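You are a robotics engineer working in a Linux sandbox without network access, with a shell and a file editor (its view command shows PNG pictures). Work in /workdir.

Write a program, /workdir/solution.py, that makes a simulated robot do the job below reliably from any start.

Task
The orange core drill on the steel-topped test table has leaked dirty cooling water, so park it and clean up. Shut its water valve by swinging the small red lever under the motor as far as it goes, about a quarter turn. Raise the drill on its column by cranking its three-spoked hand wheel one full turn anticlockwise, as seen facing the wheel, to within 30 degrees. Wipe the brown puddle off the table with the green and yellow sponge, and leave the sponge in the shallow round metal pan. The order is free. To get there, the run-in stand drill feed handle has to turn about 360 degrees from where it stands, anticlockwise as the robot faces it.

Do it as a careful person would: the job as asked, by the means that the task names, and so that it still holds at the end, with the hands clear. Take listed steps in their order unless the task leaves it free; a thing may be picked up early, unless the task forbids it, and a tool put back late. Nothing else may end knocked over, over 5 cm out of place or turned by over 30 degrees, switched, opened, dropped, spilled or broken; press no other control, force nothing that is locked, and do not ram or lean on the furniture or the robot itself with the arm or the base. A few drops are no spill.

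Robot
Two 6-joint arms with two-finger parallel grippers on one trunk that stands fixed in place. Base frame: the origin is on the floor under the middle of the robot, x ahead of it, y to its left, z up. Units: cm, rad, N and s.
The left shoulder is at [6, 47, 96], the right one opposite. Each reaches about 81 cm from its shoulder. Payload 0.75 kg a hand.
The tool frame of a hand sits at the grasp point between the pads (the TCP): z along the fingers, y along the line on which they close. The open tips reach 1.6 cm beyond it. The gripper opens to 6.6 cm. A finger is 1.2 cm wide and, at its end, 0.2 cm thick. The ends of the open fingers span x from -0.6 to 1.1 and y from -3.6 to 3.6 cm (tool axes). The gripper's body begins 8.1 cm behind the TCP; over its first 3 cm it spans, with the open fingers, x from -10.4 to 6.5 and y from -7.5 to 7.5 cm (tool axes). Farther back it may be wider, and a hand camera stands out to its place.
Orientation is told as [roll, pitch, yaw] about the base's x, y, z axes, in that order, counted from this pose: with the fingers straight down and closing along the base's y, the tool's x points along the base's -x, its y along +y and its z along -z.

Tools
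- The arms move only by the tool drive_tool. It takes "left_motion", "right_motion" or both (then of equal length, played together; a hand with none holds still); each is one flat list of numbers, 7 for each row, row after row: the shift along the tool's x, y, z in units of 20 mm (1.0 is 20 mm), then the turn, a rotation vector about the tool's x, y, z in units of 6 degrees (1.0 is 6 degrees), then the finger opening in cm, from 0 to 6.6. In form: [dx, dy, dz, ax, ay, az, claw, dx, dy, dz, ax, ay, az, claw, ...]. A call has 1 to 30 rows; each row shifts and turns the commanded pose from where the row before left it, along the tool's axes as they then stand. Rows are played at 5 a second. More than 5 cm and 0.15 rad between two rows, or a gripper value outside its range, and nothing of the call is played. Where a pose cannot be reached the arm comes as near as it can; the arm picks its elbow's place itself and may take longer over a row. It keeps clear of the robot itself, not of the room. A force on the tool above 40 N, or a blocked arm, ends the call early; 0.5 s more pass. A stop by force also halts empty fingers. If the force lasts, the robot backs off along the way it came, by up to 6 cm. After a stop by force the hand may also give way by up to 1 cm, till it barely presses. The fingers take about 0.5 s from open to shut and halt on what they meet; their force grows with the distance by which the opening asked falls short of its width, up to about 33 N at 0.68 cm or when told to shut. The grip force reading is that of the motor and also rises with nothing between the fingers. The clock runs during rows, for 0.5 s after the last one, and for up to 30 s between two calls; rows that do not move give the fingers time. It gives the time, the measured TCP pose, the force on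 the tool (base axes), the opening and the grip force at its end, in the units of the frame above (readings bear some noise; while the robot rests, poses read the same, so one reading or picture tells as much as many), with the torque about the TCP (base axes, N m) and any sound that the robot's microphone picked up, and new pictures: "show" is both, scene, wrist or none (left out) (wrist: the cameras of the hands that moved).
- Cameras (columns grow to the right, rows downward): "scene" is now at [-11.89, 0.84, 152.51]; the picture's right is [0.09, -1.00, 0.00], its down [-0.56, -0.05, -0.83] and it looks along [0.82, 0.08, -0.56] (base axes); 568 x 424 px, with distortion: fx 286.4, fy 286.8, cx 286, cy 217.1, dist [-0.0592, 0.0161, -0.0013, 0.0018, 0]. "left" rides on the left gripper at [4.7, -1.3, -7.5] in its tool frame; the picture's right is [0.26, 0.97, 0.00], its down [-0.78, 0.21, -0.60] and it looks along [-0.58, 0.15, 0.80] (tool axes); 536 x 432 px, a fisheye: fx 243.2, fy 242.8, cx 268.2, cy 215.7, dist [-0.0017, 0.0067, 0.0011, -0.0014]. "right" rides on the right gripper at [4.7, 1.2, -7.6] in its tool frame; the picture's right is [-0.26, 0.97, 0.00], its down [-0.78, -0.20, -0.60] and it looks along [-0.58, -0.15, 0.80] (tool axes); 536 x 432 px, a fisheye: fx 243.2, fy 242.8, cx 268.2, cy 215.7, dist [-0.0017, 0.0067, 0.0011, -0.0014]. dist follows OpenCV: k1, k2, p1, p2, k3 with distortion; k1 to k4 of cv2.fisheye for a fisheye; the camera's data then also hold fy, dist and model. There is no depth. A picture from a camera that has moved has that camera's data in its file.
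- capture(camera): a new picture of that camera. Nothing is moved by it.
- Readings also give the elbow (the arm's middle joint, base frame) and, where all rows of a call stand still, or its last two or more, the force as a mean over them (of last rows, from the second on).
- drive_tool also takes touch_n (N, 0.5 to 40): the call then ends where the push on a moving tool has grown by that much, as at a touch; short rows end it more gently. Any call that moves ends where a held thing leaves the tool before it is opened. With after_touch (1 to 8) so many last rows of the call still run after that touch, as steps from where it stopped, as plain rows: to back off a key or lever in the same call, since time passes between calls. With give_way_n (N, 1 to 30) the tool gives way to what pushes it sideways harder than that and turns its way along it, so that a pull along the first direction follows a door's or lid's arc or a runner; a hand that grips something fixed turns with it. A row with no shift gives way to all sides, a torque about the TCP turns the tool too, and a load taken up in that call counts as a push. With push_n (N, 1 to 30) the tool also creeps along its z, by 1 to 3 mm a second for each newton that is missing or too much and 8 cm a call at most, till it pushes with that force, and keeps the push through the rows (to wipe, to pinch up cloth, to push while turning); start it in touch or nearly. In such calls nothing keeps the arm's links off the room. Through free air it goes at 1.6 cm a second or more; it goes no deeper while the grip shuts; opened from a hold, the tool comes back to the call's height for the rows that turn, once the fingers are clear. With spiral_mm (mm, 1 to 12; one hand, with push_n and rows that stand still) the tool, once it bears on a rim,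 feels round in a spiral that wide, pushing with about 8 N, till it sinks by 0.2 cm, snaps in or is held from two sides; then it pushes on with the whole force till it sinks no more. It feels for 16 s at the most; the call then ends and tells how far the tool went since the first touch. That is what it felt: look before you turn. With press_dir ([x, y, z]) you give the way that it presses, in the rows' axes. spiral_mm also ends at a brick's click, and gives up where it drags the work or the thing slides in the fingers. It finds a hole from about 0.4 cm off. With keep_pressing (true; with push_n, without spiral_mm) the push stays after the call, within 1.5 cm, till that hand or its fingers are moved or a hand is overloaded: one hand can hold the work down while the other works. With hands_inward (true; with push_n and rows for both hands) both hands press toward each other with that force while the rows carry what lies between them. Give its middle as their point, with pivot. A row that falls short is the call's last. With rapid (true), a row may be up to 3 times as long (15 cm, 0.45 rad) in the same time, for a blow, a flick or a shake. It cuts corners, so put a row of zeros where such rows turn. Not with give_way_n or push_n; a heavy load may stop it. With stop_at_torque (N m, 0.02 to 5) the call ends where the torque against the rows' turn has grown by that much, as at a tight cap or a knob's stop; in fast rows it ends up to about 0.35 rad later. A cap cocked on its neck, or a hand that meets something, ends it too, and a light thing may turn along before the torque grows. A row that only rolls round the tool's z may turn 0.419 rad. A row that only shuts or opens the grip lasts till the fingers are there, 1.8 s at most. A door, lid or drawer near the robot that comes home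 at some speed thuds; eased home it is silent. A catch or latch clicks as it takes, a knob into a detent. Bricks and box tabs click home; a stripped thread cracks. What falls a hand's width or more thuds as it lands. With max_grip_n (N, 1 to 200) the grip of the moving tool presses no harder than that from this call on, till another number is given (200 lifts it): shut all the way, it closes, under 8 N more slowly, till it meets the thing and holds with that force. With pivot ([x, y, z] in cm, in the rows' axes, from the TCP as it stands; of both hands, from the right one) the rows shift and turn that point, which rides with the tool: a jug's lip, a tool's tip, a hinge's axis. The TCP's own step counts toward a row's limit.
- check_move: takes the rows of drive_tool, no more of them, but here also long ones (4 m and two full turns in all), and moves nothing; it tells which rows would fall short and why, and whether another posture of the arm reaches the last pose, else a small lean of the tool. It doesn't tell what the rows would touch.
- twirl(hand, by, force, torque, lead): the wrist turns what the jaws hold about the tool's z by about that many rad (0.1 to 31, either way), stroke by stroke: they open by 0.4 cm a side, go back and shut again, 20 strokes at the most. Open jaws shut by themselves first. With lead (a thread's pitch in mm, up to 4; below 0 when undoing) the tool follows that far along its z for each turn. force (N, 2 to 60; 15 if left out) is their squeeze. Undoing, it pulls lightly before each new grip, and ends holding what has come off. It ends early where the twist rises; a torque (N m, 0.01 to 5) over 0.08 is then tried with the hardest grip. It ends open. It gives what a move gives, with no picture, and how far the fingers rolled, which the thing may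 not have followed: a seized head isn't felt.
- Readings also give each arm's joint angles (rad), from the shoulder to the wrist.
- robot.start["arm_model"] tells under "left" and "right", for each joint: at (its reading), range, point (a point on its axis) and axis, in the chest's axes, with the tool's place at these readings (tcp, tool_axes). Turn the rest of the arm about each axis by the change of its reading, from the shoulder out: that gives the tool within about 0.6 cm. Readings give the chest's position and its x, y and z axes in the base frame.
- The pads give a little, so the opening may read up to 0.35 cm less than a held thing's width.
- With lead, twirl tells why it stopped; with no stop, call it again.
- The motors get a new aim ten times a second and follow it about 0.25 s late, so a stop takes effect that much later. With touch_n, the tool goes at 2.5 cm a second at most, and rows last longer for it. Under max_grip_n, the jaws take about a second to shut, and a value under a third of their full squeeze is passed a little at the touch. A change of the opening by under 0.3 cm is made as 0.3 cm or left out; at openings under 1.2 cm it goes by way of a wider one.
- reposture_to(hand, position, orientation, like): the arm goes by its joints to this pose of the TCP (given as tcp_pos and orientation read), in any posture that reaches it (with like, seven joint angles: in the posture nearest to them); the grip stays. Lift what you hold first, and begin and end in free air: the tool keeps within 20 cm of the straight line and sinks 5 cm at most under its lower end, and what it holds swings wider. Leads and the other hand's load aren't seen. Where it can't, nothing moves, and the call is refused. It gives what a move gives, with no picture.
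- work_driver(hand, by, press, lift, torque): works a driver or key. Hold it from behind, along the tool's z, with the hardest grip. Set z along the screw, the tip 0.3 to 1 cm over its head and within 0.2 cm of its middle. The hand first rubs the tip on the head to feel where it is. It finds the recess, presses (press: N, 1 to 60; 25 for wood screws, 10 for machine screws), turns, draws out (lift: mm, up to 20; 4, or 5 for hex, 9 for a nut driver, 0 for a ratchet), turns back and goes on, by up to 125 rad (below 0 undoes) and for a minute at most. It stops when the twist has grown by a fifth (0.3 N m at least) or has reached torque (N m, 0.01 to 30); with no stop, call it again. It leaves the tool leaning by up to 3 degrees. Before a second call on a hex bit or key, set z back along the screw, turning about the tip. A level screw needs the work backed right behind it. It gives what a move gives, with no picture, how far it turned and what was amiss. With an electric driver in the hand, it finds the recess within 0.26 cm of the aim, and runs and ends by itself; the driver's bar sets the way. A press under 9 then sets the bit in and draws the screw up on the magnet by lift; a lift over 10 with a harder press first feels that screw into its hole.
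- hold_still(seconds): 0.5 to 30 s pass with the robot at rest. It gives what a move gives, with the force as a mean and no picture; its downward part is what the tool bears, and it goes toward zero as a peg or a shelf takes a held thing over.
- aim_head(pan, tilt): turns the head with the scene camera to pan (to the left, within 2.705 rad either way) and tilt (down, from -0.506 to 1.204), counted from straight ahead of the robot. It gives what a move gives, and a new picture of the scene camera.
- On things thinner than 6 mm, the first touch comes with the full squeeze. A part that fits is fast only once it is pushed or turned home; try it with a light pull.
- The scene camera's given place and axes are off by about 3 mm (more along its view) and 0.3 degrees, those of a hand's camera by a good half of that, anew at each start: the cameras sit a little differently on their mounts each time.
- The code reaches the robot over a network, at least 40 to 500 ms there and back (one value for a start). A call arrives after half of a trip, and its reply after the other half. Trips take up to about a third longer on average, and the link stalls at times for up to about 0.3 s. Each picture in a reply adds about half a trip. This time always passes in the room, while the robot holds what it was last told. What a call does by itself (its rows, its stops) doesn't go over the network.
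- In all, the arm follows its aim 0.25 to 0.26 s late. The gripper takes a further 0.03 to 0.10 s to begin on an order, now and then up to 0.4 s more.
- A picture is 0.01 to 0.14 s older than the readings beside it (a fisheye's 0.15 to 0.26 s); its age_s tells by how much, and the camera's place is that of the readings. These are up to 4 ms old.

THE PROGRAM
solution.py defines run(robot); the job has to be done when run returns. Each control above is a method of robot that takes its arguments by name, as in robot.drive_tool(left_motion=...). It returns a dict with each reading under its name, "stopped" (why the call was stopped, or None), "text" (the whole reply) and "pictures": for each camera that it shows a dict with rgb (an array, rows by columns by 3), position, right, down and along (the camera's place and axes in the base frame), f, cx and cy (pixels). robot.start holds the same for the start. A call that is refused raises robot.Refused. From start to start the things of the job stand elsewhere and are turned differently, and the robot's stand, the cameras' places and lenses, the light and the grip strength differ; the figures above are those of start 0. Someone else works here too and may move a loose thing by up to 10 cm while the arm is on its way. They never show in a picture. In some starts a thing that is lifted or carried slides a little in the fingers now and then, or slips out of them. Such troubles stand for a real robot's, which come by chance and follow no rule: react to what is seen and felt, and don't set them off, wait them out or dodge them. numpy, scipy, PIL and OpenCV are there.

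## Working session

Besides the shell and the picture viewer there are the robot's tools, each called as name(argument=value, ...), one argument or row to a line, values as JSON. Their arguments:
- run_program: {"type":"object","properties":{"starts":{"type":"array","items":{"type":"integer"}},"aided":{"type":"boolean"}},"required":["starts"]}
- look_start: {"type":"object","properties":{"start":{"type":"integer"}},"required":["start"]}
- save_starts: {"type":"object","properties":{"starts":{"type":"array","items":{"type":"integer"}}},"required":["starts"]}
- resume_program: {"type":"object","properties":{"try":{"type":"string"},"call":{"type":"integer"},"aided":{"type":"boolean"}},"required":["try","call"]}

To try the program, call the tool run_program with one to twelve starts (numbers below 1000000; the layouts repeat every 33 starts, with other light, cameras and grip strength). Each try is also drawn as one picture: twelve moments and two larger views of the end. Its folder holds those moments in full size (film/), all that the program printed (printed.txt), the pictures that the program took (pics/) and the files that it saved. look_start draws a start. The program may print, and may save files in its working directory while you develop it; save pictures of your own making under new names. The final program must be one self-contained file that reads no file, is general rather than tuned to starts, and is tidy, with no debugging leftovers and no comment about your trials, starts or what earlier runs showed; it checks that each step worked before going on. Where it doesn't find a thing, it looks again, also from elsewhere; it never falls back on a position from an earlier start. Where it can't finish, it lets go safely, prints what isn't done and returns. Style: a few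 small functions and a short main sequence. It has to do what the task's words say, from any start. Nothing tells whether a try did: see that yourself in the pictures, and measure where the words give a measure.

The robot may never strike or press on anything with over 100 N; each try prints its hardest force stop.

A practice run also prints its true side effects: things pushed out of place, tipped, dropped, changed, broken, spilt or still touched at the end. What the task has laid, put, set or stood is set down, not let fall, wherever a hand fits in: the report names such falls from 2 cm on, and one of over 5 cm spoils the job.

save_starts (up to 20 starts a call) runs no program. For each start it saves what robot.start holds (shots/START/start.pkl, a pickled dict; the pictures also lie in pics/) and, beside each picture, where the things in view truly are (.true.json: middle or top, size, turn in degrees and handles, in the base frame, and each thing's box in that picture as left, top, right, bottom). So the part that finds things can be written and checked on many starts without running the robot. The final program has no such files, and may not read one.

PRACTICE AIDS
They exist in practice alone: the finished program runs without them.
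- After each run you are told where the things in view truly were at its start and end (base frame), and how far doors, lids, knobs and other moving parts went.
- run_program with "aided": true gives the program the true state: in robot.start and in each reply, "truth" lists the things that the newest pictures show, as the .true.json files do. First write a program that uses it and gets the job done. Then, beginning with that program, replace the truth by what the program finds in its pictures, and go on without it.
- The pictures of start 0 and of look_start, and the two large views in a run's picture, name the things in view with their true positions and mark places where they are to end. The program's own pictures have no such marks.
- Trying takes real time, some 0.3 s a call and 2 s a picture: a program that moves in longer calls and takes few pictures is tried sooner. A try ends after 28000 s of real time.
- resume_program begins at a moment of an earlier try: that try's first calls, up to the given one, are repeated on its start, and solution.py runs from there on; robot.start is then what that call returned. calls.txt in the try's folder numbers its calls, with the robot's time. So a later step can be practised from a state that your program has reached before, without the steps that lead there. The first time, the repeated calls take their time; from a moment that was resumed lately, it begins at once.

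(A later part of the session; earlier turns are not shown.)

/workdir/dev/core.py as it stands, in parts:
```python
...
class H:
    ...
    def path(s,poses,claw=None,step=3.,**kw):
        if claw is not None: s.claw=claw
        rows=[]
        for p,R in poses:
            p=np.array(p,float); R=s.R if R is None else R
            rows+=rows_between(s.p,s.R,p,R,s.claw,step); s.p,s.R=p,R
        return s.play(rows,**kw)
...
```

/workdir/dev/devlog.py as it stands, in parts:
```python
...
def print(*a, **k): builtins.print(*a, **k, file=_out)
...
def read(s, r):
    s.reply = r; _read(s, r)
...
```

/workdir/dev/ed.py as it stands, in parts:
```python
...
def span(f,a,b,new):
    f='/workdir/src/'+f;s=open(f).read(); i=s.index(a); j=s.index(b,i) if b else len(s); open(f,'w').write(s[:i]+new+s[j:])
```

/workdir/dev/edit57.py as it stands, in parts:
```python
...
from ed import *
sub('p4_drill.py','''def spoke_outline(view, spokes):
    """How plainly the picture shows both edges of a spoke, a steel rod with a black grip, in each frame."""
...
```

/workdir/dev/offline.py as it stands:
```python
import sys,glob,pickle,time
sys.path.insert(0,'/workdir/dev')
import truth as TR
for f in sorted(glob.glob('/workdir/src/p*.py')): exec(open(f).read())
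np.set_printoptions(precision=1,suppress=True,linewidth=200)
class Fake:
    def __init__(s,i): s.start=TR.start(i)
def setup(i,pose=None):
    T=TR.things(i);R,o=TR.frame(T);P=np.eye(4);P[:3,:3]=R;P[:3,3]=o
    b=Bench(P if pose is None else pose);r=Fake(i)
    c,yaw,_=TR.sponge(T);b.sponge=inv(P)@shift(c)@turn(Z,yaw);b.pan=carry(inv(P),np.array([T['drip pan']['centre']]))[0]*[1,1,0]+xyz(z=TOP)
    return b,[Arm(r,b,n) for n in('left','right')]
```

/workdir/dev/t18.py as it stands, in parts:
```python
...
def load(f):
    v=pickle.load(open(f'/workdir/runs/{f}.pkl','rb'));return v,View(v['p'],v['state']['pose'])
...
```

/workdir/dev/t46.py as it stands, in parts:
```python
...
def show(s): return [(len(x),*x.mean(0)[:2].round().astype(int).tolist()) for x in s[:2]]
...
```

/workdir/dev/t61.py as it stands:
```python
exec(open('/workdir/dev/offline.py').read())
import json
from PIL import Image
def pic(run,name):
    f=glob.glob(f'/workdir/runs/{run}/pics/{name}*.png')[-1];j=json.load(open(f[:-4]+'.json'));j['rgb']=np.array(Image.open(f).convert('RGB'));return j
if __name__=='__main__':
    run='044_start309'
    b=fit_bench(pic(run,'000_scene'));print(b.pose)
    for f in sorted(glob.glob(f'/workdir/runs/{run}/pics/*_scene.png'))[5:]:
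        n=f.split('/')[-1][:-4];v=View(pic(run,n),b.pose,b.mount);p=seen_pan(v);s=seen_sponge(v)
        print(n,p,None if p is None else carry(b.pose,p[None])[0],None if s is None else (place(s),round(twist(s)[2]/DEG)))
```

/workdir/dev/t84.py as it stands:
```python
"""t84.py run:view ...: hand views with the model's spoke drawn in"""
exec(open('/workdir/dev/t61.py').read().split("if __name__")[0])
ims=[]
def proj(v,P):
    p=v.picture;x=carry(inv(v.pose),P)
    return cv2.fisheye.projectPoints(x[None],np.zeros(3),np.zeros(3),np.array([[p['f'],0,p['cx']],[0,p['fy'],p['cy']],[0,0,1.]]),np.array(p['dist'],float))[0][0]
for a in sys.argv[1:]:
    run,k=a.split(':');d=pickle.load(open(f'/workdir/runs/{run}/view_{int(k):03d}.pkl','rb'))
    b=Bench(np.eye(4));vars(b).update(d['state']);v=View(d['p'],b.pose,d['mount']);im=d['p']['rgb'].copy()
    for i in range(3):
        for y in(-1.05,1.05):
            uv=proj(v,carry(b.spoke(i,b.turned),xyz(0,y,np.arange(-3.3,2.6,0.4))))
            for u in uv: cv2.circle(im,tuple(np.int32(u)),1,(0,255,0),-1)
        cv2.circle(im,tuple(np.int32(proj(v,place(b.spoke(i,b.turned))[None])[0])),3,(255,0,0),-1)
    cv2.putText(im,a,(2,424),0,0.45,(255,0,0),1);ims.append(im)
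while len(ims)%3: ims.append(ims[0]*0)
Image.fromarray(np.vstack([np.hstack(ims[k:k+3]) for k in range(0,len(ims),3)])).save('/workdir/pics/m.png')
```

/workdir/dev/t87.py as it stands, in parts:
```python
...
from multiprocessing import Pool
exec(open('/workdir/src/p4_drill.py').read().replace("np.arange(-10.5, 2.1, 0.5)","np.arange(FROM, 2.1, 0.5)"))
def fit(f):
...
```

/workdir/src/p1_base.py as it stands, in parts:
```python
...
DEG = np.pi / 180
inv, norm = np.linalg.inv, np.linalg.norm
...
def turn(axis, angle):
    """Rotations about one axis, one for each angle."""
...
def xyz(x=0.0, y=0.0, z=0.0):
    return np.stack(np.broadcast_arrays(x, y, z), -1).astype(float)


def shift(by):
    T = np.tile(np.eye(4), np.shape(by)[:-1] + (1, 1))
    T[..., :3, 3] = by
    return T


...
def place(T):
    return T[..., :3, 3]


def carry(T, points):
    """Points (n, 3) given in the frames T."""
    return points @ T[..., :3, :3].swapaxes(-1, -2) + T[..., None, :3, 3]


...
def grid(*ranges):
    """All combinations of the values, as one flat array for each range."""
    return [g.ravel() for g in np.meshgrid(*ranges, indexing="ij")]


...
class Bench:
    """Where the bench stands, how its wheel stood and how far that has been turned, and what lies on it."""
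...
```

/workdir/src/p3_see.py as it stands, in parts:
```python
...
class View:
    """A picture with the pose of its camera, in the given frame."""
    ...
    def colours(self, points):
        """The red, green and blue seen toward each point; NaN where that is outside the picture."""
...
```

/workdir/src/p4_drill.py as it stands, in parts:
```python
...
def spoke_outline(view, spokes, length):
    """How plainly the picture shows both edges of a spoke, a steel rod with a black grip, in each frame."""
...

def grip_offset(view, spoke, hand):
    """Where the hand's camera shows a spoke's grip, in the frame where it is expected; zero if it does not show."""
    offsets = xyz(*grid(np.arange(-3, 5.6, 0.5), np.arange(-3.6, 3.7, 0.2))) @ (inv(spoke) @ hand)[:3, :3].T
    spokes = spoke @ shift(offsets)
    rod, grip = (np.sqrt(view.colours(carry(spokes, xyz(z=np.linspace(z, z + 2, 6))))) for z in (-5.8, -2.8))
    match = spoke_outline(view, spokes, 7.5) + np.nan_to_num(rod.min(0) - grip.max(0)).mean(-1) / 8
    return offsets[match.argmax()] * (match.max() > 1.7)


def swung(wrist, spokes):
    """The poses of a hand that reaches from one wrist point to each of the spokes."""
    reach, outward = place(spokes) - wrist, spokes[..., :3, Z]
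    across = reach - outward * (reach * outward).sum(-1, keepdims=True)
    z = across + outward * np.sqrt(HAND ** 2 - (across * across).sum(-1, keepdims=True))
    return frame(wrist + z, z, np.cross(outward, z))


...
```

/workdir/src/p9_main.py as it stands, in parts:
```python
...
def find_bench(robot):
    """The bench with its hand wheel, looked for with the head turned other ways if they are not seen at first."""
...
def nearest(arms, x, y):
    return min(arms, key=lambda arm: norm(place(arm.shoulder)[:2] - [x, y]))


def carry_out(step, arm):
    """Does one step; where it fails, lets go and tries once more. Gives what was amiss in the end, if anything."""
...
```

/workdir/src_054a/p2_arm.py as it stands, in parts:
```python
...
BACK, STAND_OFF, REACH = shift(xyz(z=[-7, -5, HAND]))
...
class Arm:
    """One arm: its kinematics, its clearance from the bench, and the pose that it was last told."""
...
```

View /workdir/pics/m.png

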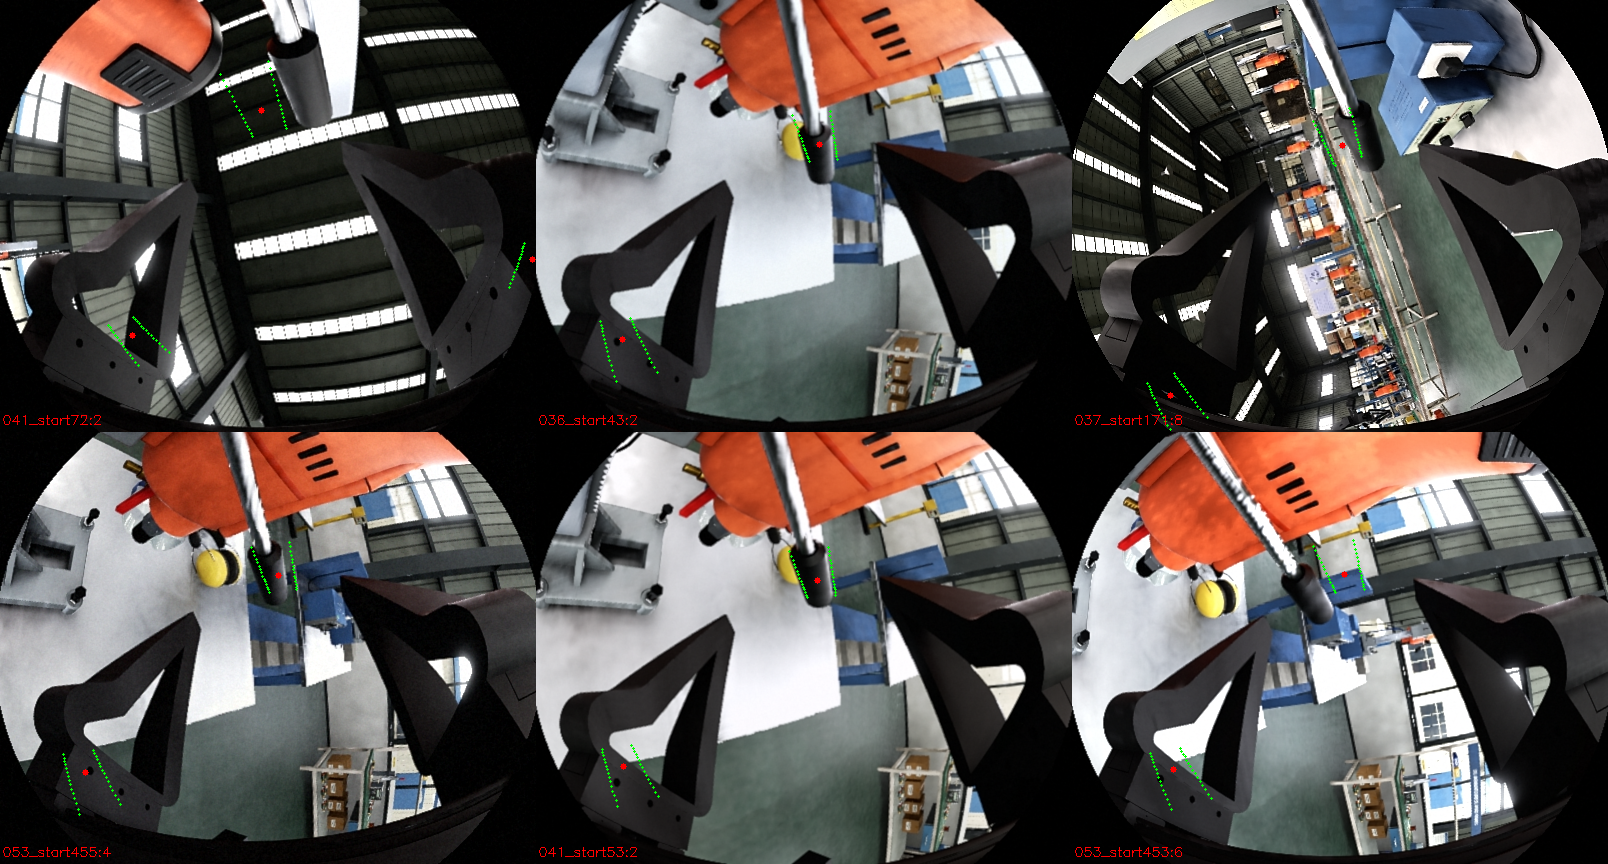

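```bash
cd /workdir; cat > dev/t89.py <<'E'
exec(open('/workdir/dev/t61.py').read().split("if __name__")[0])
from multiprocessing import Pool
old={r[0]:r[2] for r in pickle.load(open('/workdir/dev/t86.pkl','rb'))}
def fit(f):
    d=pickle.load(open('/workdir/runs/'+f,'rb'))
    b=Bench(np.eye(4));vars(b).update(d['state']);view=View(d['p'],b.pose,d['mount'])
    tcp=place(d['pose']@inv(BACK));i=np.argmin([norm(place(b.spoke(i,b.turned))-tcp) for i in range(3)])
    spoke=b.spoke(i,b.turned);hand=d['pose'];out=[]
    for zs,rolls,L in(([0],[0],7.5),([-2,-1,0,1,2],[0],7.5),([-2,-1,0,1,2],[-8,0,8],7.5),([-2,-1,0,1,2],[-8,0,8],9)):
        s,y,z,r=grid(np.arange(-3,5.6,.5),np.arange(-3.6,3.7,.2),zs,rolls)
        spokes=shift(xyz(s,y,z)@hand[:3,:3].T)@spoke@turn(X,r*DEG)
        rod, grip = (np.sqrt(view.colours(carry(spokes, xyz(z=np.linspace(z_, z_ + 2, 6))))) for z_ in (-5.8, -2.8))
        m = spoke_outline(view, spokes, L) + np.nan_to_num(rod.min(0) - grip.max(0)).mean(-1) / 8
        k=m.argmax();far=(abs(s-s[k])>2.5)|(abs(y-y[k])>1.5)
        out.append((s[k],y[k],z[k],r[k],m[k],m[far].max()))
    return f,np.array(out)
if __name__=='__main__':
    res=Pool(2).map(fit,list(old));A=np.array([r[1] for r in res]);pickle.dump(res,open('/workdir/dev/t89.pkl','wb'))
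    for k in range(4):
        a=A[:,k];print('best',np.percentile(a[:,4],[0,5,50]).round(2).tolist(),'margin',np.percentile(a[:,4]-a[:,5],[0,2,5,25,50]).round(2).tolist(),'s',np.percentile(a[:,0],[0,5,50,95,100]),'y',np.percentile(a[:,1],[0,5,50,95,100]),'z',np.percentile(a[:,2],[5,25,50,75,95]))
    runs={}
    for f,a in res: runs.setdefault(f.split('/')[0],[]).append('%+.1f %+.1f %+.0f r%+.0f %.1f/%.1f'%tuple(a[2]))
    for k,v in list(runs.items())[-45:]: print(k[4:],' | '.join(v[:3]))
E
time python3 dev/t89.py
```

```text
best [1.61, 1.84, 2.36] margin [0.02, 0.29, 0.43, 0.88, 1.17] s [-2.5 -1.   0.5  2.8  4.5] y [-3.  -1.1  0.2  1.8  2.8] z [0. 0. 0. 0. 0.]
best [1.82, 2.07, 2.57] margin [0.06, 0.26, 0.35, 0.83, 1.09] s [-2.5 -1.   0.   2.5  4.5] y [-3.2 -1.2  0.   1.8  3. ] z [-1.  1.  2.  2.  2.]
best [2.11, 2.41, 2.88] margin [0.0, 0.26, 0.49, 0.91, 1.22] s [-3.  -1.5  0.   2.5  4.5] y [-3.4 -1.2  0.   2.   3.6] z [-1.  1.  2.  2.  2.]
best [2.11, 2.39, 2.83] margin [0.04, 0.21, 0.34, 0.77, 1.08] s [-3.  -1.5  0.   2.5  5. ] y [-3.4 -1.2  0.   2.1  3.6] z [0. 1. 2. 2. 2.]
start53 -0.5 -0.6 +2 r+8 3.0/1.6 | +0.0 -0.8 +2 r+8 3.1/1.6 | +0.0 -1.2 +2 r+8 2.8/2.0
start72 +0.5 +2.8 +1 r-8 2.7/1.9 | +0.0 +3.4 +2 r-8 2.6/2.0 | -3.0 +2.0 +2 r+8 2.2/2.2
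start86 -0.5 -0.6 +2 r+8 2.9/1.6 | -1.0 -0.6 +2 r+8 3.0/1.9 | -0.5 -1.2 +2 r+8 3.2/2.1
start94 +0.5 -0.8 +1 r+8 2.8/1.5 | +0.0 -1.4 +2 r+8 2.6/1.6 | +0.0 -1.4 +2 r+0 2.5/1.5
start105 +1.5 +1.0 +2 r-8 2.7/1.9 | +0.5 +2.4 +2 r-8 2.7/1.9 | +1.5 -0.2 -1 r+8 2.1/1.8
start138 +0.5 +2.6 +2 r-8 2.8/2.1 | +0.0 +2.6 +1 r-8 2.7/1.9 | +0.0 +1.2 +1 r-8 2.4/2.1
start40 +0.0 +0.2 +2 r+8 2.8/1.4 | +1.0 +0.6 +0 r+0 3.0/1.7 | +0.5 +0.6 +1 r+0 2.8/1.5
start53 -0.5 -0.6 +2 r+8 3.1/1.6 | -0.5 -1.0 +2 r+8 2.9/1.8 | +0.0 -1.0 +1 r+8 3.0/1.9
start72 +1.0 +2.6 +2 r-8 2.9/1.9 | +0.0 +3.6 +2 r-8 2.7/2.0 | +3.5 +0.4 +2 r-8 2.1/1.9
start94 +0.5 -0.8 +2 r+8 2.6/1.5 | +0.5 -1.0 +2 r+8 2.6/1.4 | +0.0 -1.2 +2 r+8 2.7/1.4
start309 -1.0 -0.2 +2 r+8 3.2/1.7 | -0.5 -0.6 +2 r+8 2.9/1.7 | -1.0 -0.4 +2 r+8 3.1/2.0
start270 +0.0 +2.6 +2 r-8 2.7/2.0 | +0.0 +1.8 +0 r+0 2.7/1.9 | +1.5 +0.4 +1 r-8 2.2/1.9
start309 -1.0 -0.2 +2 r+8 3.3/1.7 | -1.0 -0.4 +2 r+8 3.0/2.2 | -1.0 -0.6 +2 r+8 3.4/1.9
start400 +0.0 +0.2 +0 r+0 3.2/1.3 | -0.5 +0.4 +1 r+0 3.1/1.7 | -1.0 +0.2 +0 r+0 2.6/2.0
start401 +0.0 -0.6 +1 r+8 3.0/1.6 | +0.0 -0.2 +2 r+8 3.1/1.4 | -0.5 -0.6 +2 r+8 3.0/1.5
start403 +1.5 +0.0 +1 r+0 2.6/1.3 | +1.0 -0.2 +2 r+0 3.0/1.7 | +1.5 -0.8 +2 r+0 2.4/1.6
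start404 -0.5 -0.4 +1 r+8 3.0/1.7 | -0.5 -0.4 +0 r+8 3.0/2.0 | -1.0 -0.4 +2 r+8 3.0/1.8
start405 +1.5 -0.2 +2 r+0 2.9/1.3 | +1.0 -0.8 +2 r+8 2.7/1.5 | +1.5 -0.2 +2 r+0 2.8/1.2
start406 -0.5 -0.6 +2 r+8 2.9/1.8 | -1.0 -1.0 +2 r+8 3.0/2.0 | -0.5 -1.2 +2 r+8 3.1/1.7
start429 -2.5 -0.2 +2 r+8 3.1/1.9 | -2.5 -0.4 +2 r+8 3.0/1.5 | -1.5 -0.8 +0 r+8 3.1/1.9
start431 +0.0 +0.0 +2 r+8 3.2/1.6 | +0.5 -1.4 +2 r+8 3.2/1.7 | +0.5 -0.4 +0 r+8 3.1/1.7
start435 +0.0 +2.0 +1 r+0 2.7/1.9 | +0.0 +2.8 +1 r-8 2.6/1.9 | +0.5 +1.2 -1 r-8 2.6/1.9
start440 +0.5 +0.2 +1 r+8 2.9/1.4 | +1.0 +0.4 -1 r+0 3.0/1.6 | +0.5 +0.4 +0 r+0 2.4/2.0
start441 -2.0 -0.4 +2 r+8 3.1/1.7 | -2.0 -0.8 +2 r+8 3.0/2.0 | -2.0 -0.8 +2 r+8 3.1/1.8
start442 +2.0 -0.2 +1 r+0 2.9/1.5 | +2.0 -1.8 +2 r+8 3.0/2.7 | +2.0 -0.4 +2 r+0 3.2/1.5
start447 +0.0 +0.2 +2 r+0 3.0/1.8 | +0.5 +0.0 +2 r+0 3.0/1.7 | +1.5 -0.4 +1 r+0 2.7/1.4
start449 -0.5 -1.2 +2 r+8 3.1/1.9 | -0.5 -1.2 +2 r+8 3.0/1.9 | +1.5 -0.8 -2 r+8 2.7/1.7
start457 +0.5 -0.4 +2 r+8 2.7/1.5 | +0.5 -0.8 +2 r+8 2.8/1.6 | +0.0 -1.0 +2 r+8 2.4/1.5
start468 +2.0 +0.2 +0 r+0 3.1/2.2 | +2.5 -0.2 +2 r+0 2.7/1.7 | +1.5 +0.6 -1 r+0 2.7/1.5
start443 -1.5 +0.4 +2 r+8 2.9/1.8 | -0.5 +0.0 +2 r+8 2.8/1.5 | -1.0 -0.6 +2 r+8 2.8/2.0
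start444 +1.0 +0.0 +2 r+0 3.0/1.4 | +1.0 -0.4 +2 r+0 3.0/1.7 | +1.0 -0.6 +2 r+0 3.1/1.8
start445 +0.5 +0.4 +2 r+0 3.0/1.4 | +1.5 +0.2 -1 r+0 2.8/1.8 | +0.5 +0.4 +1 r+0 2.5/1.7
start446 +0.0 +0.8 +1 r+0 2.8/1.5 | +0.0 +0.2 +1 r+0 2.6/1.7 | +0.0 +1.0 +0 r+0 2.7/1.7
start448 +0.0 +0.4 +2 r+8 2.7/1.4 | +0.0 +0.2 +2 r+8 2.7/1.5 | +0.0 +0.0 +1 r+8 2.7/1.6
start450 -1.0 -0.6 +2 r+8 2.8/1.6 | +0.0 -1.0 +0 r+8 2.8/1.7 | -1.0 -1.2 +2 r+8 2.9/2.1
start451 +4.5 +0.6 +2 r+0 3.1/1.1 | +4.5 +0.0 +2 r+0 3.1/1.2 | +4.5 +0.0 +2 r+0 3.2/1.3
start452 +0.0 +1.2 +1 r+0 3.1/1.5 | +0.0 +0.2 +1 r+0 2.8/1.7 | +0.0 +1.2 +0 r+0 2.4/1.9
start453 -2.5 -0.6 +2 r+8 2.9/1.9 | -2.0 -2.2 +2 r+8 2.6/2.1 | -1.5 -3.4 +1 r+8 2.7/2.2
start454 +0.5 +0.2 +0 r+0 3.2/1.4 | +0.5 +0.4 -1 r+0 2.9/1.8 | +0.0 +0.2 -1 r+0 2.7/1.9
start455 -0.5 -0.4 +2 r+8 3.2/1.6 | -0.5 -1.0 +2 r+8 3.1/1.9 | -0.5 -0.6 +2 r+8 3.1/1.9
start456 +0.0 +0.2 +2 r+8 2.9/1.4 | +1.0 -1.0 +1 r+8 2.8/1.9 | +0.0 -1.0 +2 r+8 2.7/1.6
start1055 +2.5 +0.4 +1 r+0 3.3/1.2 | +3.0 +0.0 +0 r+0 2.8/1.6 | +3.0 +0.0 +0 r+0 2.6/1.7
start1063 +1.0 +0.2 +0 r+0 3.1/1.3 | +1.5 +0.0 -1 r+0 3.2/1.8 | +2.0 -0.2 -2 r+0 2.6/1.9
start1081 +0.5 +0.4 +1 r+0 3.1/1.4 | +0.5 +0.0 +0 r+0 2.8/1.7 | +0.0 +0.0 +1 r+0 2.7/1.7
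start451 +4.0 +0.8 +2 r+0 2.9/1.0 | +4.0 +0.4 +2 r+0 3.3/1.5 | +4.5 +1.0 +2 r+0 2.8/1.2
real	0m37.869s
user	0m59.266s
sys	0m12.436s
```

```bash
cd /workdir; cat > dev/edit58.py <<'E'
import sys;sys.path.insert(0,'/workdir/dev')
from ed import *
span('p4_drill.py','def grip_offset','def swung','''def grip_offset(view, spoke, hand):
    """Where the hand's camera shows a spoke's grip, in the frame where it is expected; zero if it does not show."""
    x, y, z, roll = grid(np.arange(-3, 5.6, 0.5), np.arange(-3.6, 3.7, 0.2), [0, 2], [-8 * DEG, 0, 8 * DEG])
    axes = (inv(spoke) @ hand)[:3, :3].T
    spokes = spoke @ shift(xyz(x, y, z) @ axes) @ turn(X, roll)
    rod, grip = (np.sqrt(view.colours(carry(spokes, xyz(z=np.linspace(at, at + 2, 6))))) for at in (-5.8, -2.8))
    step = np.nan_to_num(rod.min(0) - grip.max(0)).mean(-1)
    match = spoke_outline(view, spokes, 7.5) + step / 8 - 0.06 * np.hypot(x, y)
    return xyz(x, y)[match.argmax()] @ axes * (match.max() > 1.8)


''')
E
python3 dev/edit58.py; cat > dev/t88.py <<'E'
exec(open('/workdir/dev/t61.py').read().split("if __name__")[0])
from multiprocessing import Pool
exec(open('/workdir/src/p4_drill.py').read().replace("return xyz(x, y)[match.argmax()] @ axes * (match.max() > 1.8)","return x,y,match"))
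old=dict(pickle.load(open('/workdir/dev/t89.pkl','rb')))
def fit(f):
    d=pickle.load(open('/workdir/runs/'+f,'rb'))
    b=Bench(np.eye(4));vars(b).update(d['state']);v=View(d['p'],b.pose,d['mount'])
    tcp=place(d['pose']@inv(BACK));i=np.argmin([norm(place(b.spoke(i,b.turned))-tcp) for i in range(3)])
    sp=b.spoke(i,b.turned);s,y,m=grip_offset(v,sp,d['pose']);k=m.argmax()
    far=(abs(s-s[k])>2.5)|(abs(y-y[k])>1.5)
    return f,s[k],y[k],m[k],m[far].max()
if __name__=='__main__':
    res=Pool(2).map(fit,list(old));A=np.array([r[1:] for r in res])
    print('best',np.percentile(A[:,2],[0,5,50]).round(2).tolist(),'margin',np.percentile(A[:,2]-A[:,3],[0,2,5,25,50]).round(2).tolist(),'s',np.percentile(A[:,0],[0,5,50,95,100]),'y',np.percentile(A[:,1],[0,5,50,95,100]))
    for r in res:
        o=np.median(old[r[0]],0)
        if abs(r[1]-o[0])>1 or abs(r[2]-o[1])>.7 or r[3]-r[4]<0.35 or r[1]>3: print(r[0][:-4].replace('/view_0',':'),'s%+.1f y%+.1f m%.2f/%.2f'%r[1:],o[:2])
E
python3 dev/t88.py; python3 dev/t84.py 043_start72:6 041_start72:6 043_start105:6 043_start138:6 051_start442:4 037_start171:4
```

```text
best [1.98, 2.33, 2.8] margin [0.02, 0.35, 0.64, 1.05, 1.38] s [-2.5 -1.3  0.   2.5  4.5] y [-3.  -1.2  0.   2.   3.6]
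037_start171:04 s-0.5 y-0.6 m2.27/2.25 [-0.5 -0.6]
041_start72:06 s+0.0 y+1.4 m2.08/1.95 [-0.8  1.2]
043_start105:06 s+1.5 y+1.0 m1.98/1.75 [1.5 0. ]
043_start138:06 s+0.0 y+1.2 m2.24/1.89 [0.  1.2]
051_start442:04 s+2.0 y-1.8 m2.82/2.56 [ 2.  -1.6]
053_start451:02 s+4.5 y+0.6 m2.85/1.02 [4.5 0.6]
053_start451:04 s+4.5 y+0.0 m2.87/1.00 [4.5 0. ]
053_start451:06 s+4.5 y+0.0 m2.88/1.17 [4.5 0. ]
060_start451:02 s+4.0 y+0.8 m2.70/0.81 [4.  0.8]
060_start451:04 s+4.0 y+0.4 m3.01/1.37 [4.  0.4]
060_start451:06 s+4.5 y+1.0 m2.55/1.11 [4.5 1. ]
```

View /workdir/pics/m.png

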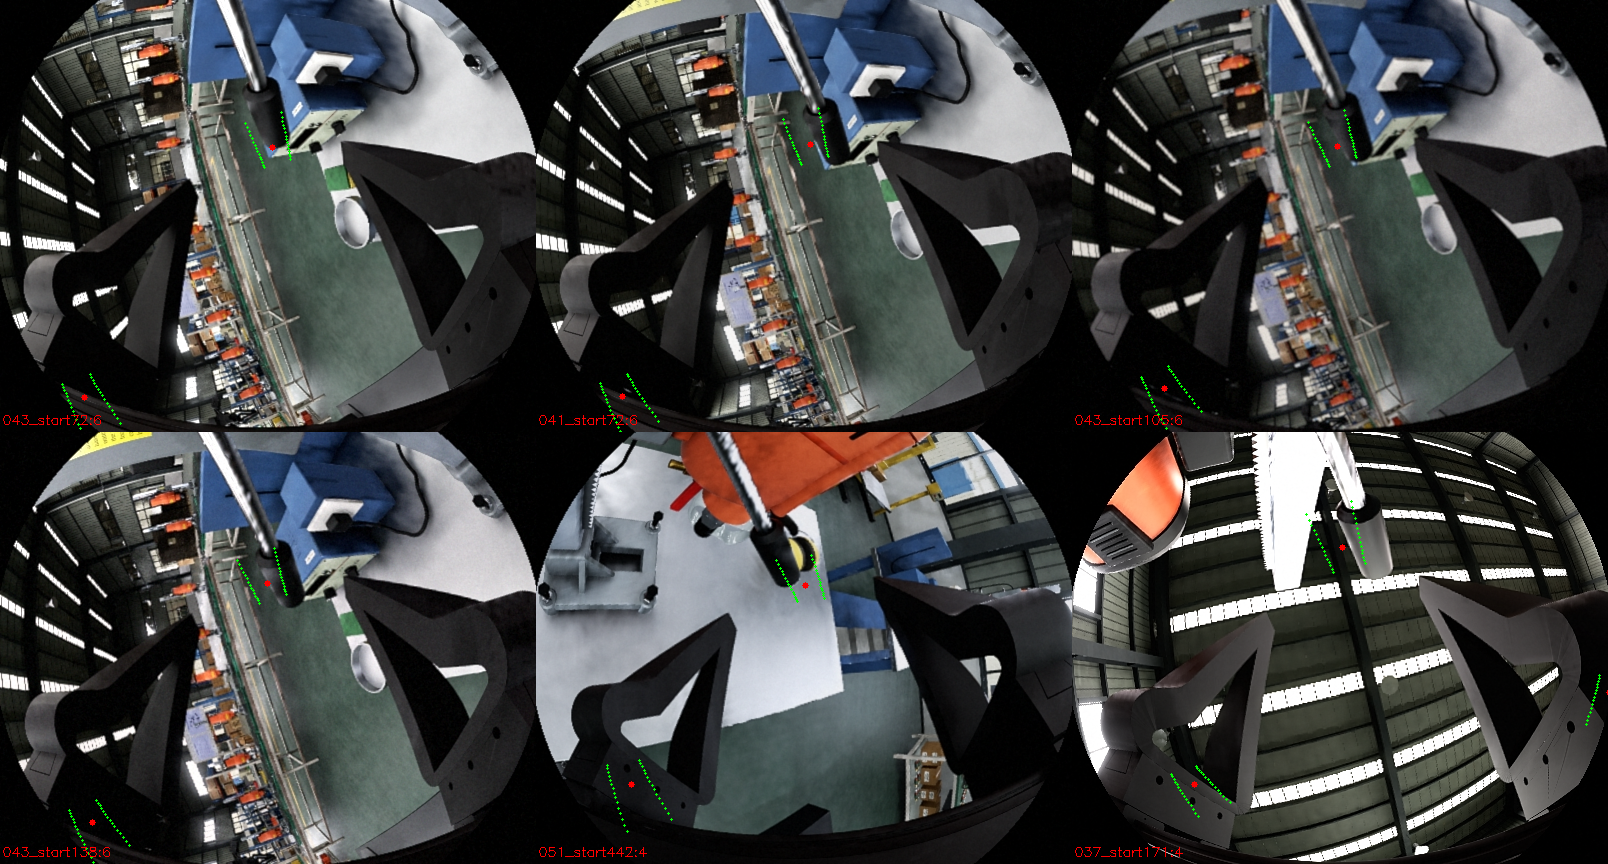

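```bash
cd /workdir; cat dev/e23.py; cat > dev/e23.py <<'E'

def run(robot):
    bench = find_bench(robot)
    arms = [Arm(robot, bench, name) for name in ("left", "right")]
    print(carry_out(raise_drill, nearest(arms, -25, 0)))
E
python3 dev/mk.py e23.py
```

```text
def run(robot):
    bench = find_bench(robot)
    arms = [Arm(robot, bench, name) for name in ("left", "right")]
    at_drill = nearest(arms, -25, 0)
    carry_out(raise_drill, at_drill, "raise the drill")
```

run_program(
  starts=[451,442,429,453,1055,435,270,468],
)

```text
start 451: the program ran to its end; ended at 160 s after 77 calls; force stops 1, the hardest at 40 N; side effects: sponge was laid on the spill, not wiped over it; picture: runs/061_start451/film.png
truly, at the start (base frame, cm): run-in stand drill water valve middle [73.3, -32.5, 92.1], turned to 80.0 degrees (shut 0.0, open 80.0); run-in stand drill feed handle middle [66.2, -24.2, 108.5], turned to 0.1 degrees (shut 0.0, open 360.0); sponge middle [69.8, 28.9, 73.6]; drip pan middle [51.5, 28.0, 73.5], turned -90.0 degrees
truly, at the end (base frame, cm): run-in stand drill water valve middle [73.3, -32.5, 100.8], turned to 80.0 degrees (shut 0.0, open 80.0); run-in stand drill feed handle middle [66.2, -24.2, 117.2], turned to -354.2 degrees (shut 0.0, open 360.0); sponge middle [69.8, 28.9, 73.6]; drip pan middle [51.5, 28.0, 73.5], turned -90.0 degrees; run-in stand drill carriage middle [75.0, -31.3, 119.2], slid to 8.66 (shut 0.0, open 26.0); run-in stand drill spindle middle [75.0, -38.0, 96.7], turned to 0.0 degrees (shut 0.0, open 360.0); run-in stand drill carriage lock middle [75.0, -13.4, 117.7], turned to -0.0 degrees (shut 0.0, open 180.0); run-in stand drill switch middle [75.3, -26.2, 131.9], turned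 to -25.0 degrees (shut -25.0, open 25.0); run-in stand drill cord middle [84.3, -15.7, 89.8]
truly, parts that move: run-in stand drill water valve turns from 0 (shut) to 80 (open) degrees: 80 at the start, 80 to 80 on the way, 80 at the end; run-in stand drill feed handle turns from 0 (shut) to 360 (open) degrees: 0.1 at the start, -354.3 to 0.2 on the way, -354.2 at the end; run-in stand drill switch turns from -25 (shut) to 25 (open) degrees: -25 at the start, -25 to -25 on the way, -25 at the end; run-in stand drill carriage slides from 0 (shut) to 260 (open) mm: -0 at the start, -0 to 86.6 on the way, 86.6 at the end; run-in stand drill carriage lock turns from 0 (shut) to 180 (open) degrees: 0 at the start, 0 to 0 on the way, -0 at the end; run-in stand drill spindle turns from 0 (shut) to 360 (open) degrees: 0 at the start, 0 to 0 on the way, 0 at the end

start 442: the program ran to its end; ended at 90 s after 47 calls; force stops 0; side effects: sponge was laid on the spill, not wiped over it; picture: runs/061_start442/film.png
truly, at the start (base frame, cm): run-in stand drill water valve middle [68.3, -32.5, 92.1], turned to 80.0 degrees (shut 0.0, open 80.0); run-in stand drill feed handle middle [61.2, -24.2, 108.5], turned to 0.1 degrees (shut 0.0, open 360.0); sponge middle [61.6, 28.7, 73.6]; drip pan middle [46.5, 28.0, 73.5], turned -90.0 degrees; run-in stand drill carriage middle [70.0, -31.3, 110.5], slid to -0.0 (shut 0.0, open 26.0)
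truly, at the end (base frame, cm): run-in stand drill feed handle middle [61.2, -24.2, 117.2], turned to -355.7 degrees (shut 0.0, open 360.0); sponge middle [61.6, 28.7, 73.6]; drip pan middle [46.5, 28.0, 73.5], turned -90.0 degrees; run-in stand drill switch middle [70.3, -26.2, 132.0], turned to -25.0 degrees (shut -25.0, open 25.0); run-in stand drill carriage middle [70.0, -31.3, 119.2], slid to 8.69 (shut 0.0, open 26.0); run-in stand drill carriage lock middle [70.0, -13.4, 117.7], turned to -0.0 degrees (shut 0.0, open 180.0); run-in stand drill cord middle [79.3, -15.7, 89.8]
truly, parts that move: run-in stand drill water valve turns from 0 (shut) to 80 (open) degrees: 80 at the start, 80 to 80 on the way, 80 at the end; run-in stand drill feed handle turns from 0 (shut) to 360 (open) degrees: 0.1 at the start, -355.8 to 0.3 on the way, -355.7 at the end; run-in stand drill carriage slides from 0 (shut) to 260 (open) mm: -0 at the start, -0.1 to 86.9 on the way, 86.9 at the end; run-in stand drill switch turns from -25 (shut) to 25 (open) degrees: -25 at the start, -25 to -25 on the way, -25 at the end; run-in stand drill carriage lock turns from 0 (shut) to 180 (open) degrees: 0 at the start, 0 to 0 on the way, -0 at the end; run-in stand drill spindle turns from 0 (shut) to 360 (open) degrees: 0 at the start, 0 to 0 on the way, 0 at the end

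start 429: the program ran to its end; ended at 92 s after 48 calls; force stops 0; side effects: sponge was laid on the spill, not wiped over it; picture: runs/061_start429/film.png
truly, at the start (base frame, cm): run-in stand drill water valve middle [73.3, -32.5, 92.1], turned to 80.0 degrees (shut 0.0, open 80.0); run-in stand drill feed handle middle [66.2, -24.2, 108.5], turned to 0.1 degrees (shut 0.0, open 360.0); sponge middle [65.9, 25.9, 73.6]; drip pan middle [51.5, 28.0, 73.5], turned -90.0 degrees
truly, at the end (base frame, cm): run-in stand drill feed handle middle [66.2, -24.2, 117.4], turned to -362.6 degrees (shut 0.0, open 360.0); sponge middle [65.9, 25.9, 73.6]; drip pan middle [51.5, 28.0, 73.5], turned -90.0 degrees; run-in stand drill switch middle [75.3, -26.2, 132.1], turned to -25.0 degrees (shut -25.0, open 25.0); run-in stand drill carriage middle [75.0, -31.3, 119.4], slid to 8.86 (shut 0.0, open 26.0); run-in stand drill carriage lock middle [75.0, -13.4, 117.9], turned to -0.0 degrees (shut 0.0, open 180.0); run-in stand drill spindle middle [75.0, -38.0, 96.9], turned to 0.0 degrees (shut 0.0, open 360.0); run-in stand drill cord middle [84.3, -15.7, 90.0]
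truly, parts that move: run-in stand drill water valve turns from 0 (shut) to 80 (open) degrees: 80 at the start, 80 to 80 on the way, 80 at the end; run-in stand drill feed handle turns from 0 (shut) to 360 (open) degrees: 0.1 at the start, -362.7 to 1.8 on the way, -362.6 at the end; run-in stand drill carriage slides from 0 (shut) to 260 (open) mm: -0 at the start, -0.4 to 88.6 on the way, 88.6 at the end; run-in stand drill switch turns from -25 (shut) to 25 (open) degrees: -25 at the start, -25 to -25 on the way, -25 at the end; run-in stand drill carriage lock turns from 0 (shut) to 180 (open) degrees: 0 at the start, 0 to 0 on the way, -0 at the end; run-in stand drill spindle turns from 0 (shut) to 360 (open) degrees: 0 at the start, 0 to 0 on the way, 0 at the end

start 453: the program ran to its end; ended at 86 s after 50 calls; force stops 3, the hardest at 40 N; side effects: sponge was laid on the spill, not wiped over it; picture: runs/061_start453/film.png
truly, at the start (base frame, cm): run-in stand drill water valve middle [73.3, -32.5, 92.1], turned to 80.0 degrees (shut 0.0, open 80.0); run-in stand drill feed handle middle [66.2, -24.2, 108.5], turned to 0.1 degrees (shut 0.0, open 360.0); sponge middle [69.6, 29.0, 73.6]; drip pan middle [53.2, 30.1, 73.5], turned -73.0 degrees
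truly, at the end (base frame, cm): run-in stand drill feed handle middle [66.2, -24.2, 117.6], turned to -371.3 degrees (shut 0.0, open 360.0); sponge middle [69.6, 29.0, 73.6]; drip pan middle [53.2, 30.1, 73.5], turned -73.0 degrees; run-in stand drill switch middle [75.3, -26.2, 132.3], turned to -25.0 degrees (shut -25.0, open 25.0); run-in stand drill carriage lock middle [75.0, -13.4, 118.1], turned to -0.0 degrees (shut 0.0, open 180.0); run-in stand drill carriage middle [75.0, -31.3, 119.6], slid to 9.07 (shut 0.0, open 26.0); run-in stand drill spindle middle [75.0, -38.0, 97.1], turned to 0.0 degrees (shut 0.0, open 360.0); run-in stand drill cord middle [84.3, -15.7, 90.1]
truly, parts that move: run-in stand drill water valve turns from 0 (shut) to 80 (open) degrees: 80 at the start, 80 to 80 on the way, 80 at the end; run-in stand drill feed handle turns from 0 (shut) to 360 (open) degrees: 0.1 at the start, -371.3 to 2.7 on the way, -371.3 at the end; run-in stand drill carriage slides from 0 (shut) to 260 (open) mm: -0 at the start, -0.7 to 90.7 on the way, 90.7 at the end; run-in stand drill switch turns from -25 (shut) to 25 (open) degrees: -25 at the start, -25 to -25 on the way, -25 at the end; run-in stand drill carriage lock turns from 0 (shut) to 180 (open) degrees: 0 at the start, 0 to 0 on the way, -0 at the end; run-in stand drill spindle turns from 0 (shut) to 360 (open) degrees: 0 at the start, 0 to 0 on the way, 0 at the end

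start 1055: the program ran to its end; ended at 105 s after 58 calls; force stops 0; side effects: sponge was laid on the spill, not wiped over it; picture: runs/061_start1055/film.png
truly, at the start (base frame, cm): run-in stand drill water valve middle [68.3, -32.5, 92.1], turned to 80.0 degrees (shut 0.0, open 80.0); run-in stand drill feed handle middle [61.2, -24.2, 108.5], turned to 0.1 degrees (shut 0.0, open 360.0); sponge middle [62.8, 27.4, 73.6]; drip pan middle [46.5, 28.0, 73.5], turned -90.0 degrees; run-in stand drill carriage middle [70.0, -31.3, 110.5], slid to -0.0 (shut 0.0, open 26.0)
truly, at the end (base frame, cm): run-in stand drill water valve middle [68.3, -32.5, 100.9], turned to 80.0 degrees (shut 0.0, open 80.0); run-in stand drill feed handle middle [61.2, -24.2, 117.2], turned to -356.2 degrees (shut 0.0, open 360.0); sponge middle [62.8, 27.4, 73.6]; drip pan middle [46.5, 28.0, 73.5], turned -90.0 degrees; run-in stand drill carriage middle [70.0, -31.3, 119.2], slid to 8.7 (shut 0.0, open 26.0); run-in stand drill spindle middle [70.0, -38.0, 96.7], turned to 0.0 degrees (shut 0.0, open 360.0); run-in stand drill carriage lock middle [70.0, -13.4, 117.7], turned to -0.0 degrees (shut 0.0, open 180.0); run-in stand drill switch middle [70.3, -26.2, 132.0], turned to -25.0 degrees (shut -25.0, open 25.0); run-in stand drill cord middle [79.3, -15.7, 89.9]
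truly, parts that move: run-in stand drill water valve turns from 0 (shut) to 80 (open) degrees: 80 at the start, 80 to 80 on the way, 80 at the end; run-in stand drill feed handle turns from 0 (shut) to 360 (open) degrees: 0.1 at the start, -356.3 to 0.3 on the way, -356.2 at the end; run-in stand drill carriage slides from 0 (shut) to 260 (open) mm: -0 at the start, -0.1 to 87.1 on the way, 87 at the end; run-in stand drill switch turns from -25 (shut) to 25 (open) degrees: -25 at the start, -25 to -25 on the way, -25 at the end; run-in stand drill carriage lock turns from 0 (shut) to 180 (open) degrees: 0 at the start, 0 to 0 on the way, -0 at the end; run-in stand drill spindle turns from 0 (shut) to 360 (open) degrees: 0 at the start, 0 to 0 on the way, 0 at the end

start 435: the program ran to its end; ended at 115 s after 56 calls; force stops 2, the hardest at 55 N; side effects: sponge was laid on the spill, not wiped over it; picture: runs/061_start435/film.png
truly, at the start (base frame, cm): run-in stand drill water valve middle [25.3, -71.3, 92.1], turned to 80.0 degrees (shut 0.0, open 80.0); run-in stand drill feed handle middle [26.2, -60.4, 108.5], turned to 0.1 degrees (shut 0.0, open 360.0); sponge middle [61.3, -22.1, 73.6]; drip pan middle [52.7, -13.1, 73.5], turned -135.0 degrees; run-in stand drill carriage lock middle [40.0, -59.0, 109.0], turned to 0.0 degrees (shut 0.0, open 180.0); run-in stand drill carriage middle [27.4, -71.6, 110.5], slid to -0.0 (shut 0.0, open 26.0); run-in stand drill plug middle [55.7, -50.1, 86.0], turned -135.0 degrees; run-in stand drill cord middle [46.6, -67.5, 84.8]; run-in stand drill spindle middle [22.6, -76.4, 88.0], turned to 0.0 degrees (shut 0.0, open 360.0)
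truly, at the end (base frame, cm): run-in stand drill water valve middle [25.3, -71.3, 100.8], turned to 80.0 degrees (shut 0.0, open 80.0); run-in stand drill feed handle middle [26.2, -60.4, 117.1], turned to -353.6 degrees (shut 0.0, open 360.0); sponge middle [61.3, -22.1, 73.6]; drip pan middle [52.7, -13.1, 73.5], turned -135.0 degrees; run-in stand drill carriage middle [27.4, -71.6, 119.2], slid to 8.64 (shut 0.0, open 26.0); run-in stand drill spindle middle [22.6, -76.4, 96.7], turned to 0.0 degrees (shut 0.0, open 360.0); run-in stand drill carriage lock middle [40.0, -59.0, 117.6], turned to -0.0 degrees (shut 0.0, open 180.0); run-in stand drill switch middle [31.2, -68.2, 131.9], turned to -25.0 degrees (shut -25.0, open 25.0); run-in stand drill cord middle [45.0, -67.2, 89.8]
truly, parts that move: run-in stand drill water valve turns from 0 (shut) to 80 (open) degrees: 80 at the start, 80 to 80 on the way, 80 at the end; run-in stand drill feed handle turns from 0 (shut) to 360 (open) degrees: 0.1 at the start, -353.7 to 0.1 on the way, -353.6 at the end; run-in stand drill carriage lock turns from 0 (shut) to 180 (open) degrees: 0 at the start, 0 to 0 on the way, -0 at the end; run-in stand drill carriage slides from 0 (shut) to 260 (open) mm: -0 at the start, -0 to 86.4 on the way, 86.4 at the end; run-in stand drill spindle turns from 0 (shut) to 360 (open) degrees: 0 at the start, 0 to 0 on the way, 0 at the end; run-in stand volts dial turns from 0 (shut) to 180 (open) degrees: 0 at the start, 0 to 0 on the way, 0 at the end; run-in stand drill switch turns from -25 (shut) to 25 (open) degrees: -25 at the start, -25 to -25 on the way, -25 at the end

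start 270: the program ran to its end; ended at 124 s after 62 calls; force stops 2, the hardest at 60 N; side effects: sponge was laid on the spill, not wiped over it; picture: runs/061_start270/film.png
truly, at the start (base frame, cm): run-in stand drill water valve middle [25.3, -71.3, 92.1], turned to 80.0 degrees (shut 0.0, open 80.0); run-in stand drill feed handle middle [26.2, -60.4, 108.5], turned to 0.1 degrees (shut 0.0, open 360.0); sponge middle [61.3, -22.1, 73.6]; drip pan middle [52.7, -13.1, 73.5], turned -135.0 degrees; run-in stand drill carriage lock middle [40.0, -59.0, 109.0], turned to 0.0 degrees (shut 0.0, open 180.0); run-in stand drill carriage middle [27.4, -71.6, 110.5], slid to -0.0 (shut 0.0, open 26.0); run-in stand drill plug middle [55.7, -50.1, 86.0], turned -135.0 degrees; run-in stand drill cord middle [46.6, -67.5, 84.8]; run-in stand drill spindle middle [22.6, -76.4, 88.0], turned to 0.0 degrees (shut 0.0, open 360.0)
truly, at the end (base frame, cm): run-in stand drill water valve middle [25.3, -71.3, 100.8], turned to 80.0 degrees (shut 0.0, open 80.0); run-in stand drill feed handle middle [26.2, -60.4, 117.2], turned to -354.5 degrees (shut 0.0, open 360.0); sponge middle [61.3, -22.1, 73.6]; drip pan middle [52.7, -13.1, 73.5], turned -135.0 degrees; run-in stand drill carriage middle [27.4, -71.6, 119.2], slid to 8.66 (shut 0.0, open 26.0); run-in stand drill spindle middle [22.6, -76.4, 96.7], turned to 0.0 degrees (shut 0.0, open 360.0); run-in stand drill carriage lock middle [40.0, -59.0, 117.7], turned to -0.0 degrees (shut 0.0, open 180.0); run-in stand drill switch middle [31.2, -68.2, 131.9], turned to -25.0 degrees (shut -25.0, open 25.0); run-in stand drill cord middle [45.0, -67.2, 89.8]
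truly, parts that move: run-in stand drill water valve turns from 0 (shut) to 80 (open) degrees: 80 at the start, 80 to 80 on the way, 80 at the end; run-in stand drill feed handle turns from 0 (shut) to 360 (open) degrees: 0.1 at the start, -354.5 to 0.1 on the way, -354.5 at the end; run-in stand drill carriage lock turns from 0 (shut) to 180 (open) degrees: 0 at the start, 0 to 0 on the way, -0 at the end; run-in stand drill carriage slides from 0 (shut) to 260 (open) mm: -0 at the start, -0 to 86.6 on the way, 86.6 at the end; run-in stand drill spindle turns from 0 (shut) to 360 (open) degrees: 0 at the start, 0 to 0 on the way, 0 at the end; run-in stand volts dial turns from 0 (shut) to 180 (open) degrees: 0 at the start, 0 to 0 on the way, 0 at the end; run-in stand drill switch turns from -25 (shut) to 25 (open) degrees: -25 at the start, -25 to -25 on the way, -25 at the end

start 468: the program ran to its end; ended at 121 s after 57 calls; force stops 0; side effects: sponge was laid on the spill, not wiped over it; picture: runs/061_start468/film.png
truly, at the start (base frame, cm): run-in stand drill water valve middle [25.3, -71.3, 92.1], turned to 80.0 degrees (shut 0.0, open 80.0); run-in stand drill feed handle middle [26.2, -60.4, 108.5], turned to 0.1 degrees (shut 0.0, open 360.0); sponge middle [61.3, -22.1, 73.6]; drip pan middle [52.7, -13.1, 73.5], turned -135.0 degrees; run-in stand drill carriage lock middle [40.0, -59.0, 109.0], turned to 0.0 degrees (shut 0.0, open 180.0); run-in stand drill carriage middle [27.4, -71.6, 110.5], slid to -0.0 (shut 0.0, open 26.0); run-in stand drill plug middle [55.7, -50.1, 86.0], turned -135.0 degrees; run-in stand drill cord middle [46.6, -67.5, 84.8]; run-in stand drill spindle middle [22.6, -76.4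, 88.0], turned to 0.0 degrees (shut 0.0, open 360.0)
truly, at the end (base frame, cm): run-in stand drill feed handle middle [26.2, -60.4, 116.9], turned to -345.7 degrees (shut 0.0, open 360.0); sponge middle [61.3, -22.1, 73.6]; drip pan middle [52.7, -13.1, 73.5], turned -135.0 degrees; run-in stand drill switch middle [31.2, -68.2, 131.7], turned to -25.0 degrees (shut -25.0, open 25.0); run-in stand drill carriage middle [27.4, -71.6, 119.0], slid to 8.45 (shut 0.0, open 26.0); run-in stand drill carriage lock middle [40.0, -59.0, 117.4], turned to -0.0 degrees (shut 0.0, open 180.0); run-in stand drill spindle middle [22.6, -76.4, 96.5], turned to 0.0 degrees (shut 0.0, open 360.0); run-in stand drill cord middle [45.0, -67.2, 89.7]
truly, parts that move: run-in stand drill water valve turns from 0 (shut) to 80 (open) degrees: 80 at the start, 80 to 80 on the way, 80 at the end; run-in stand drill feed handle turns from 0 (shut) to 360 (open) degrees: 0.1 at the start, -345.7 to 1.7 on the way, -345.7 at the end; run-in stand drill carriage lock turns from 0 (shut) to 180 (open) degrees: 0 at the start, 0 to 0 on the way, -0 at the end; run-in stand drill carriage slides from 0 (shut) to 260 (open) mm: -0 at the start, -0.4 to 84.5 on the way, 84.5 at the end; run-in stand drill spindle turns from 0 (shut) to 360 (open) degrees: 0 at the start, 0 to 0 on the way, 0 at the end; run-in stand drill switch turns from -25 (shut) to 25 (open) degrees: -25 at the start, -25 to -25 on the way, -25 at the end
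```

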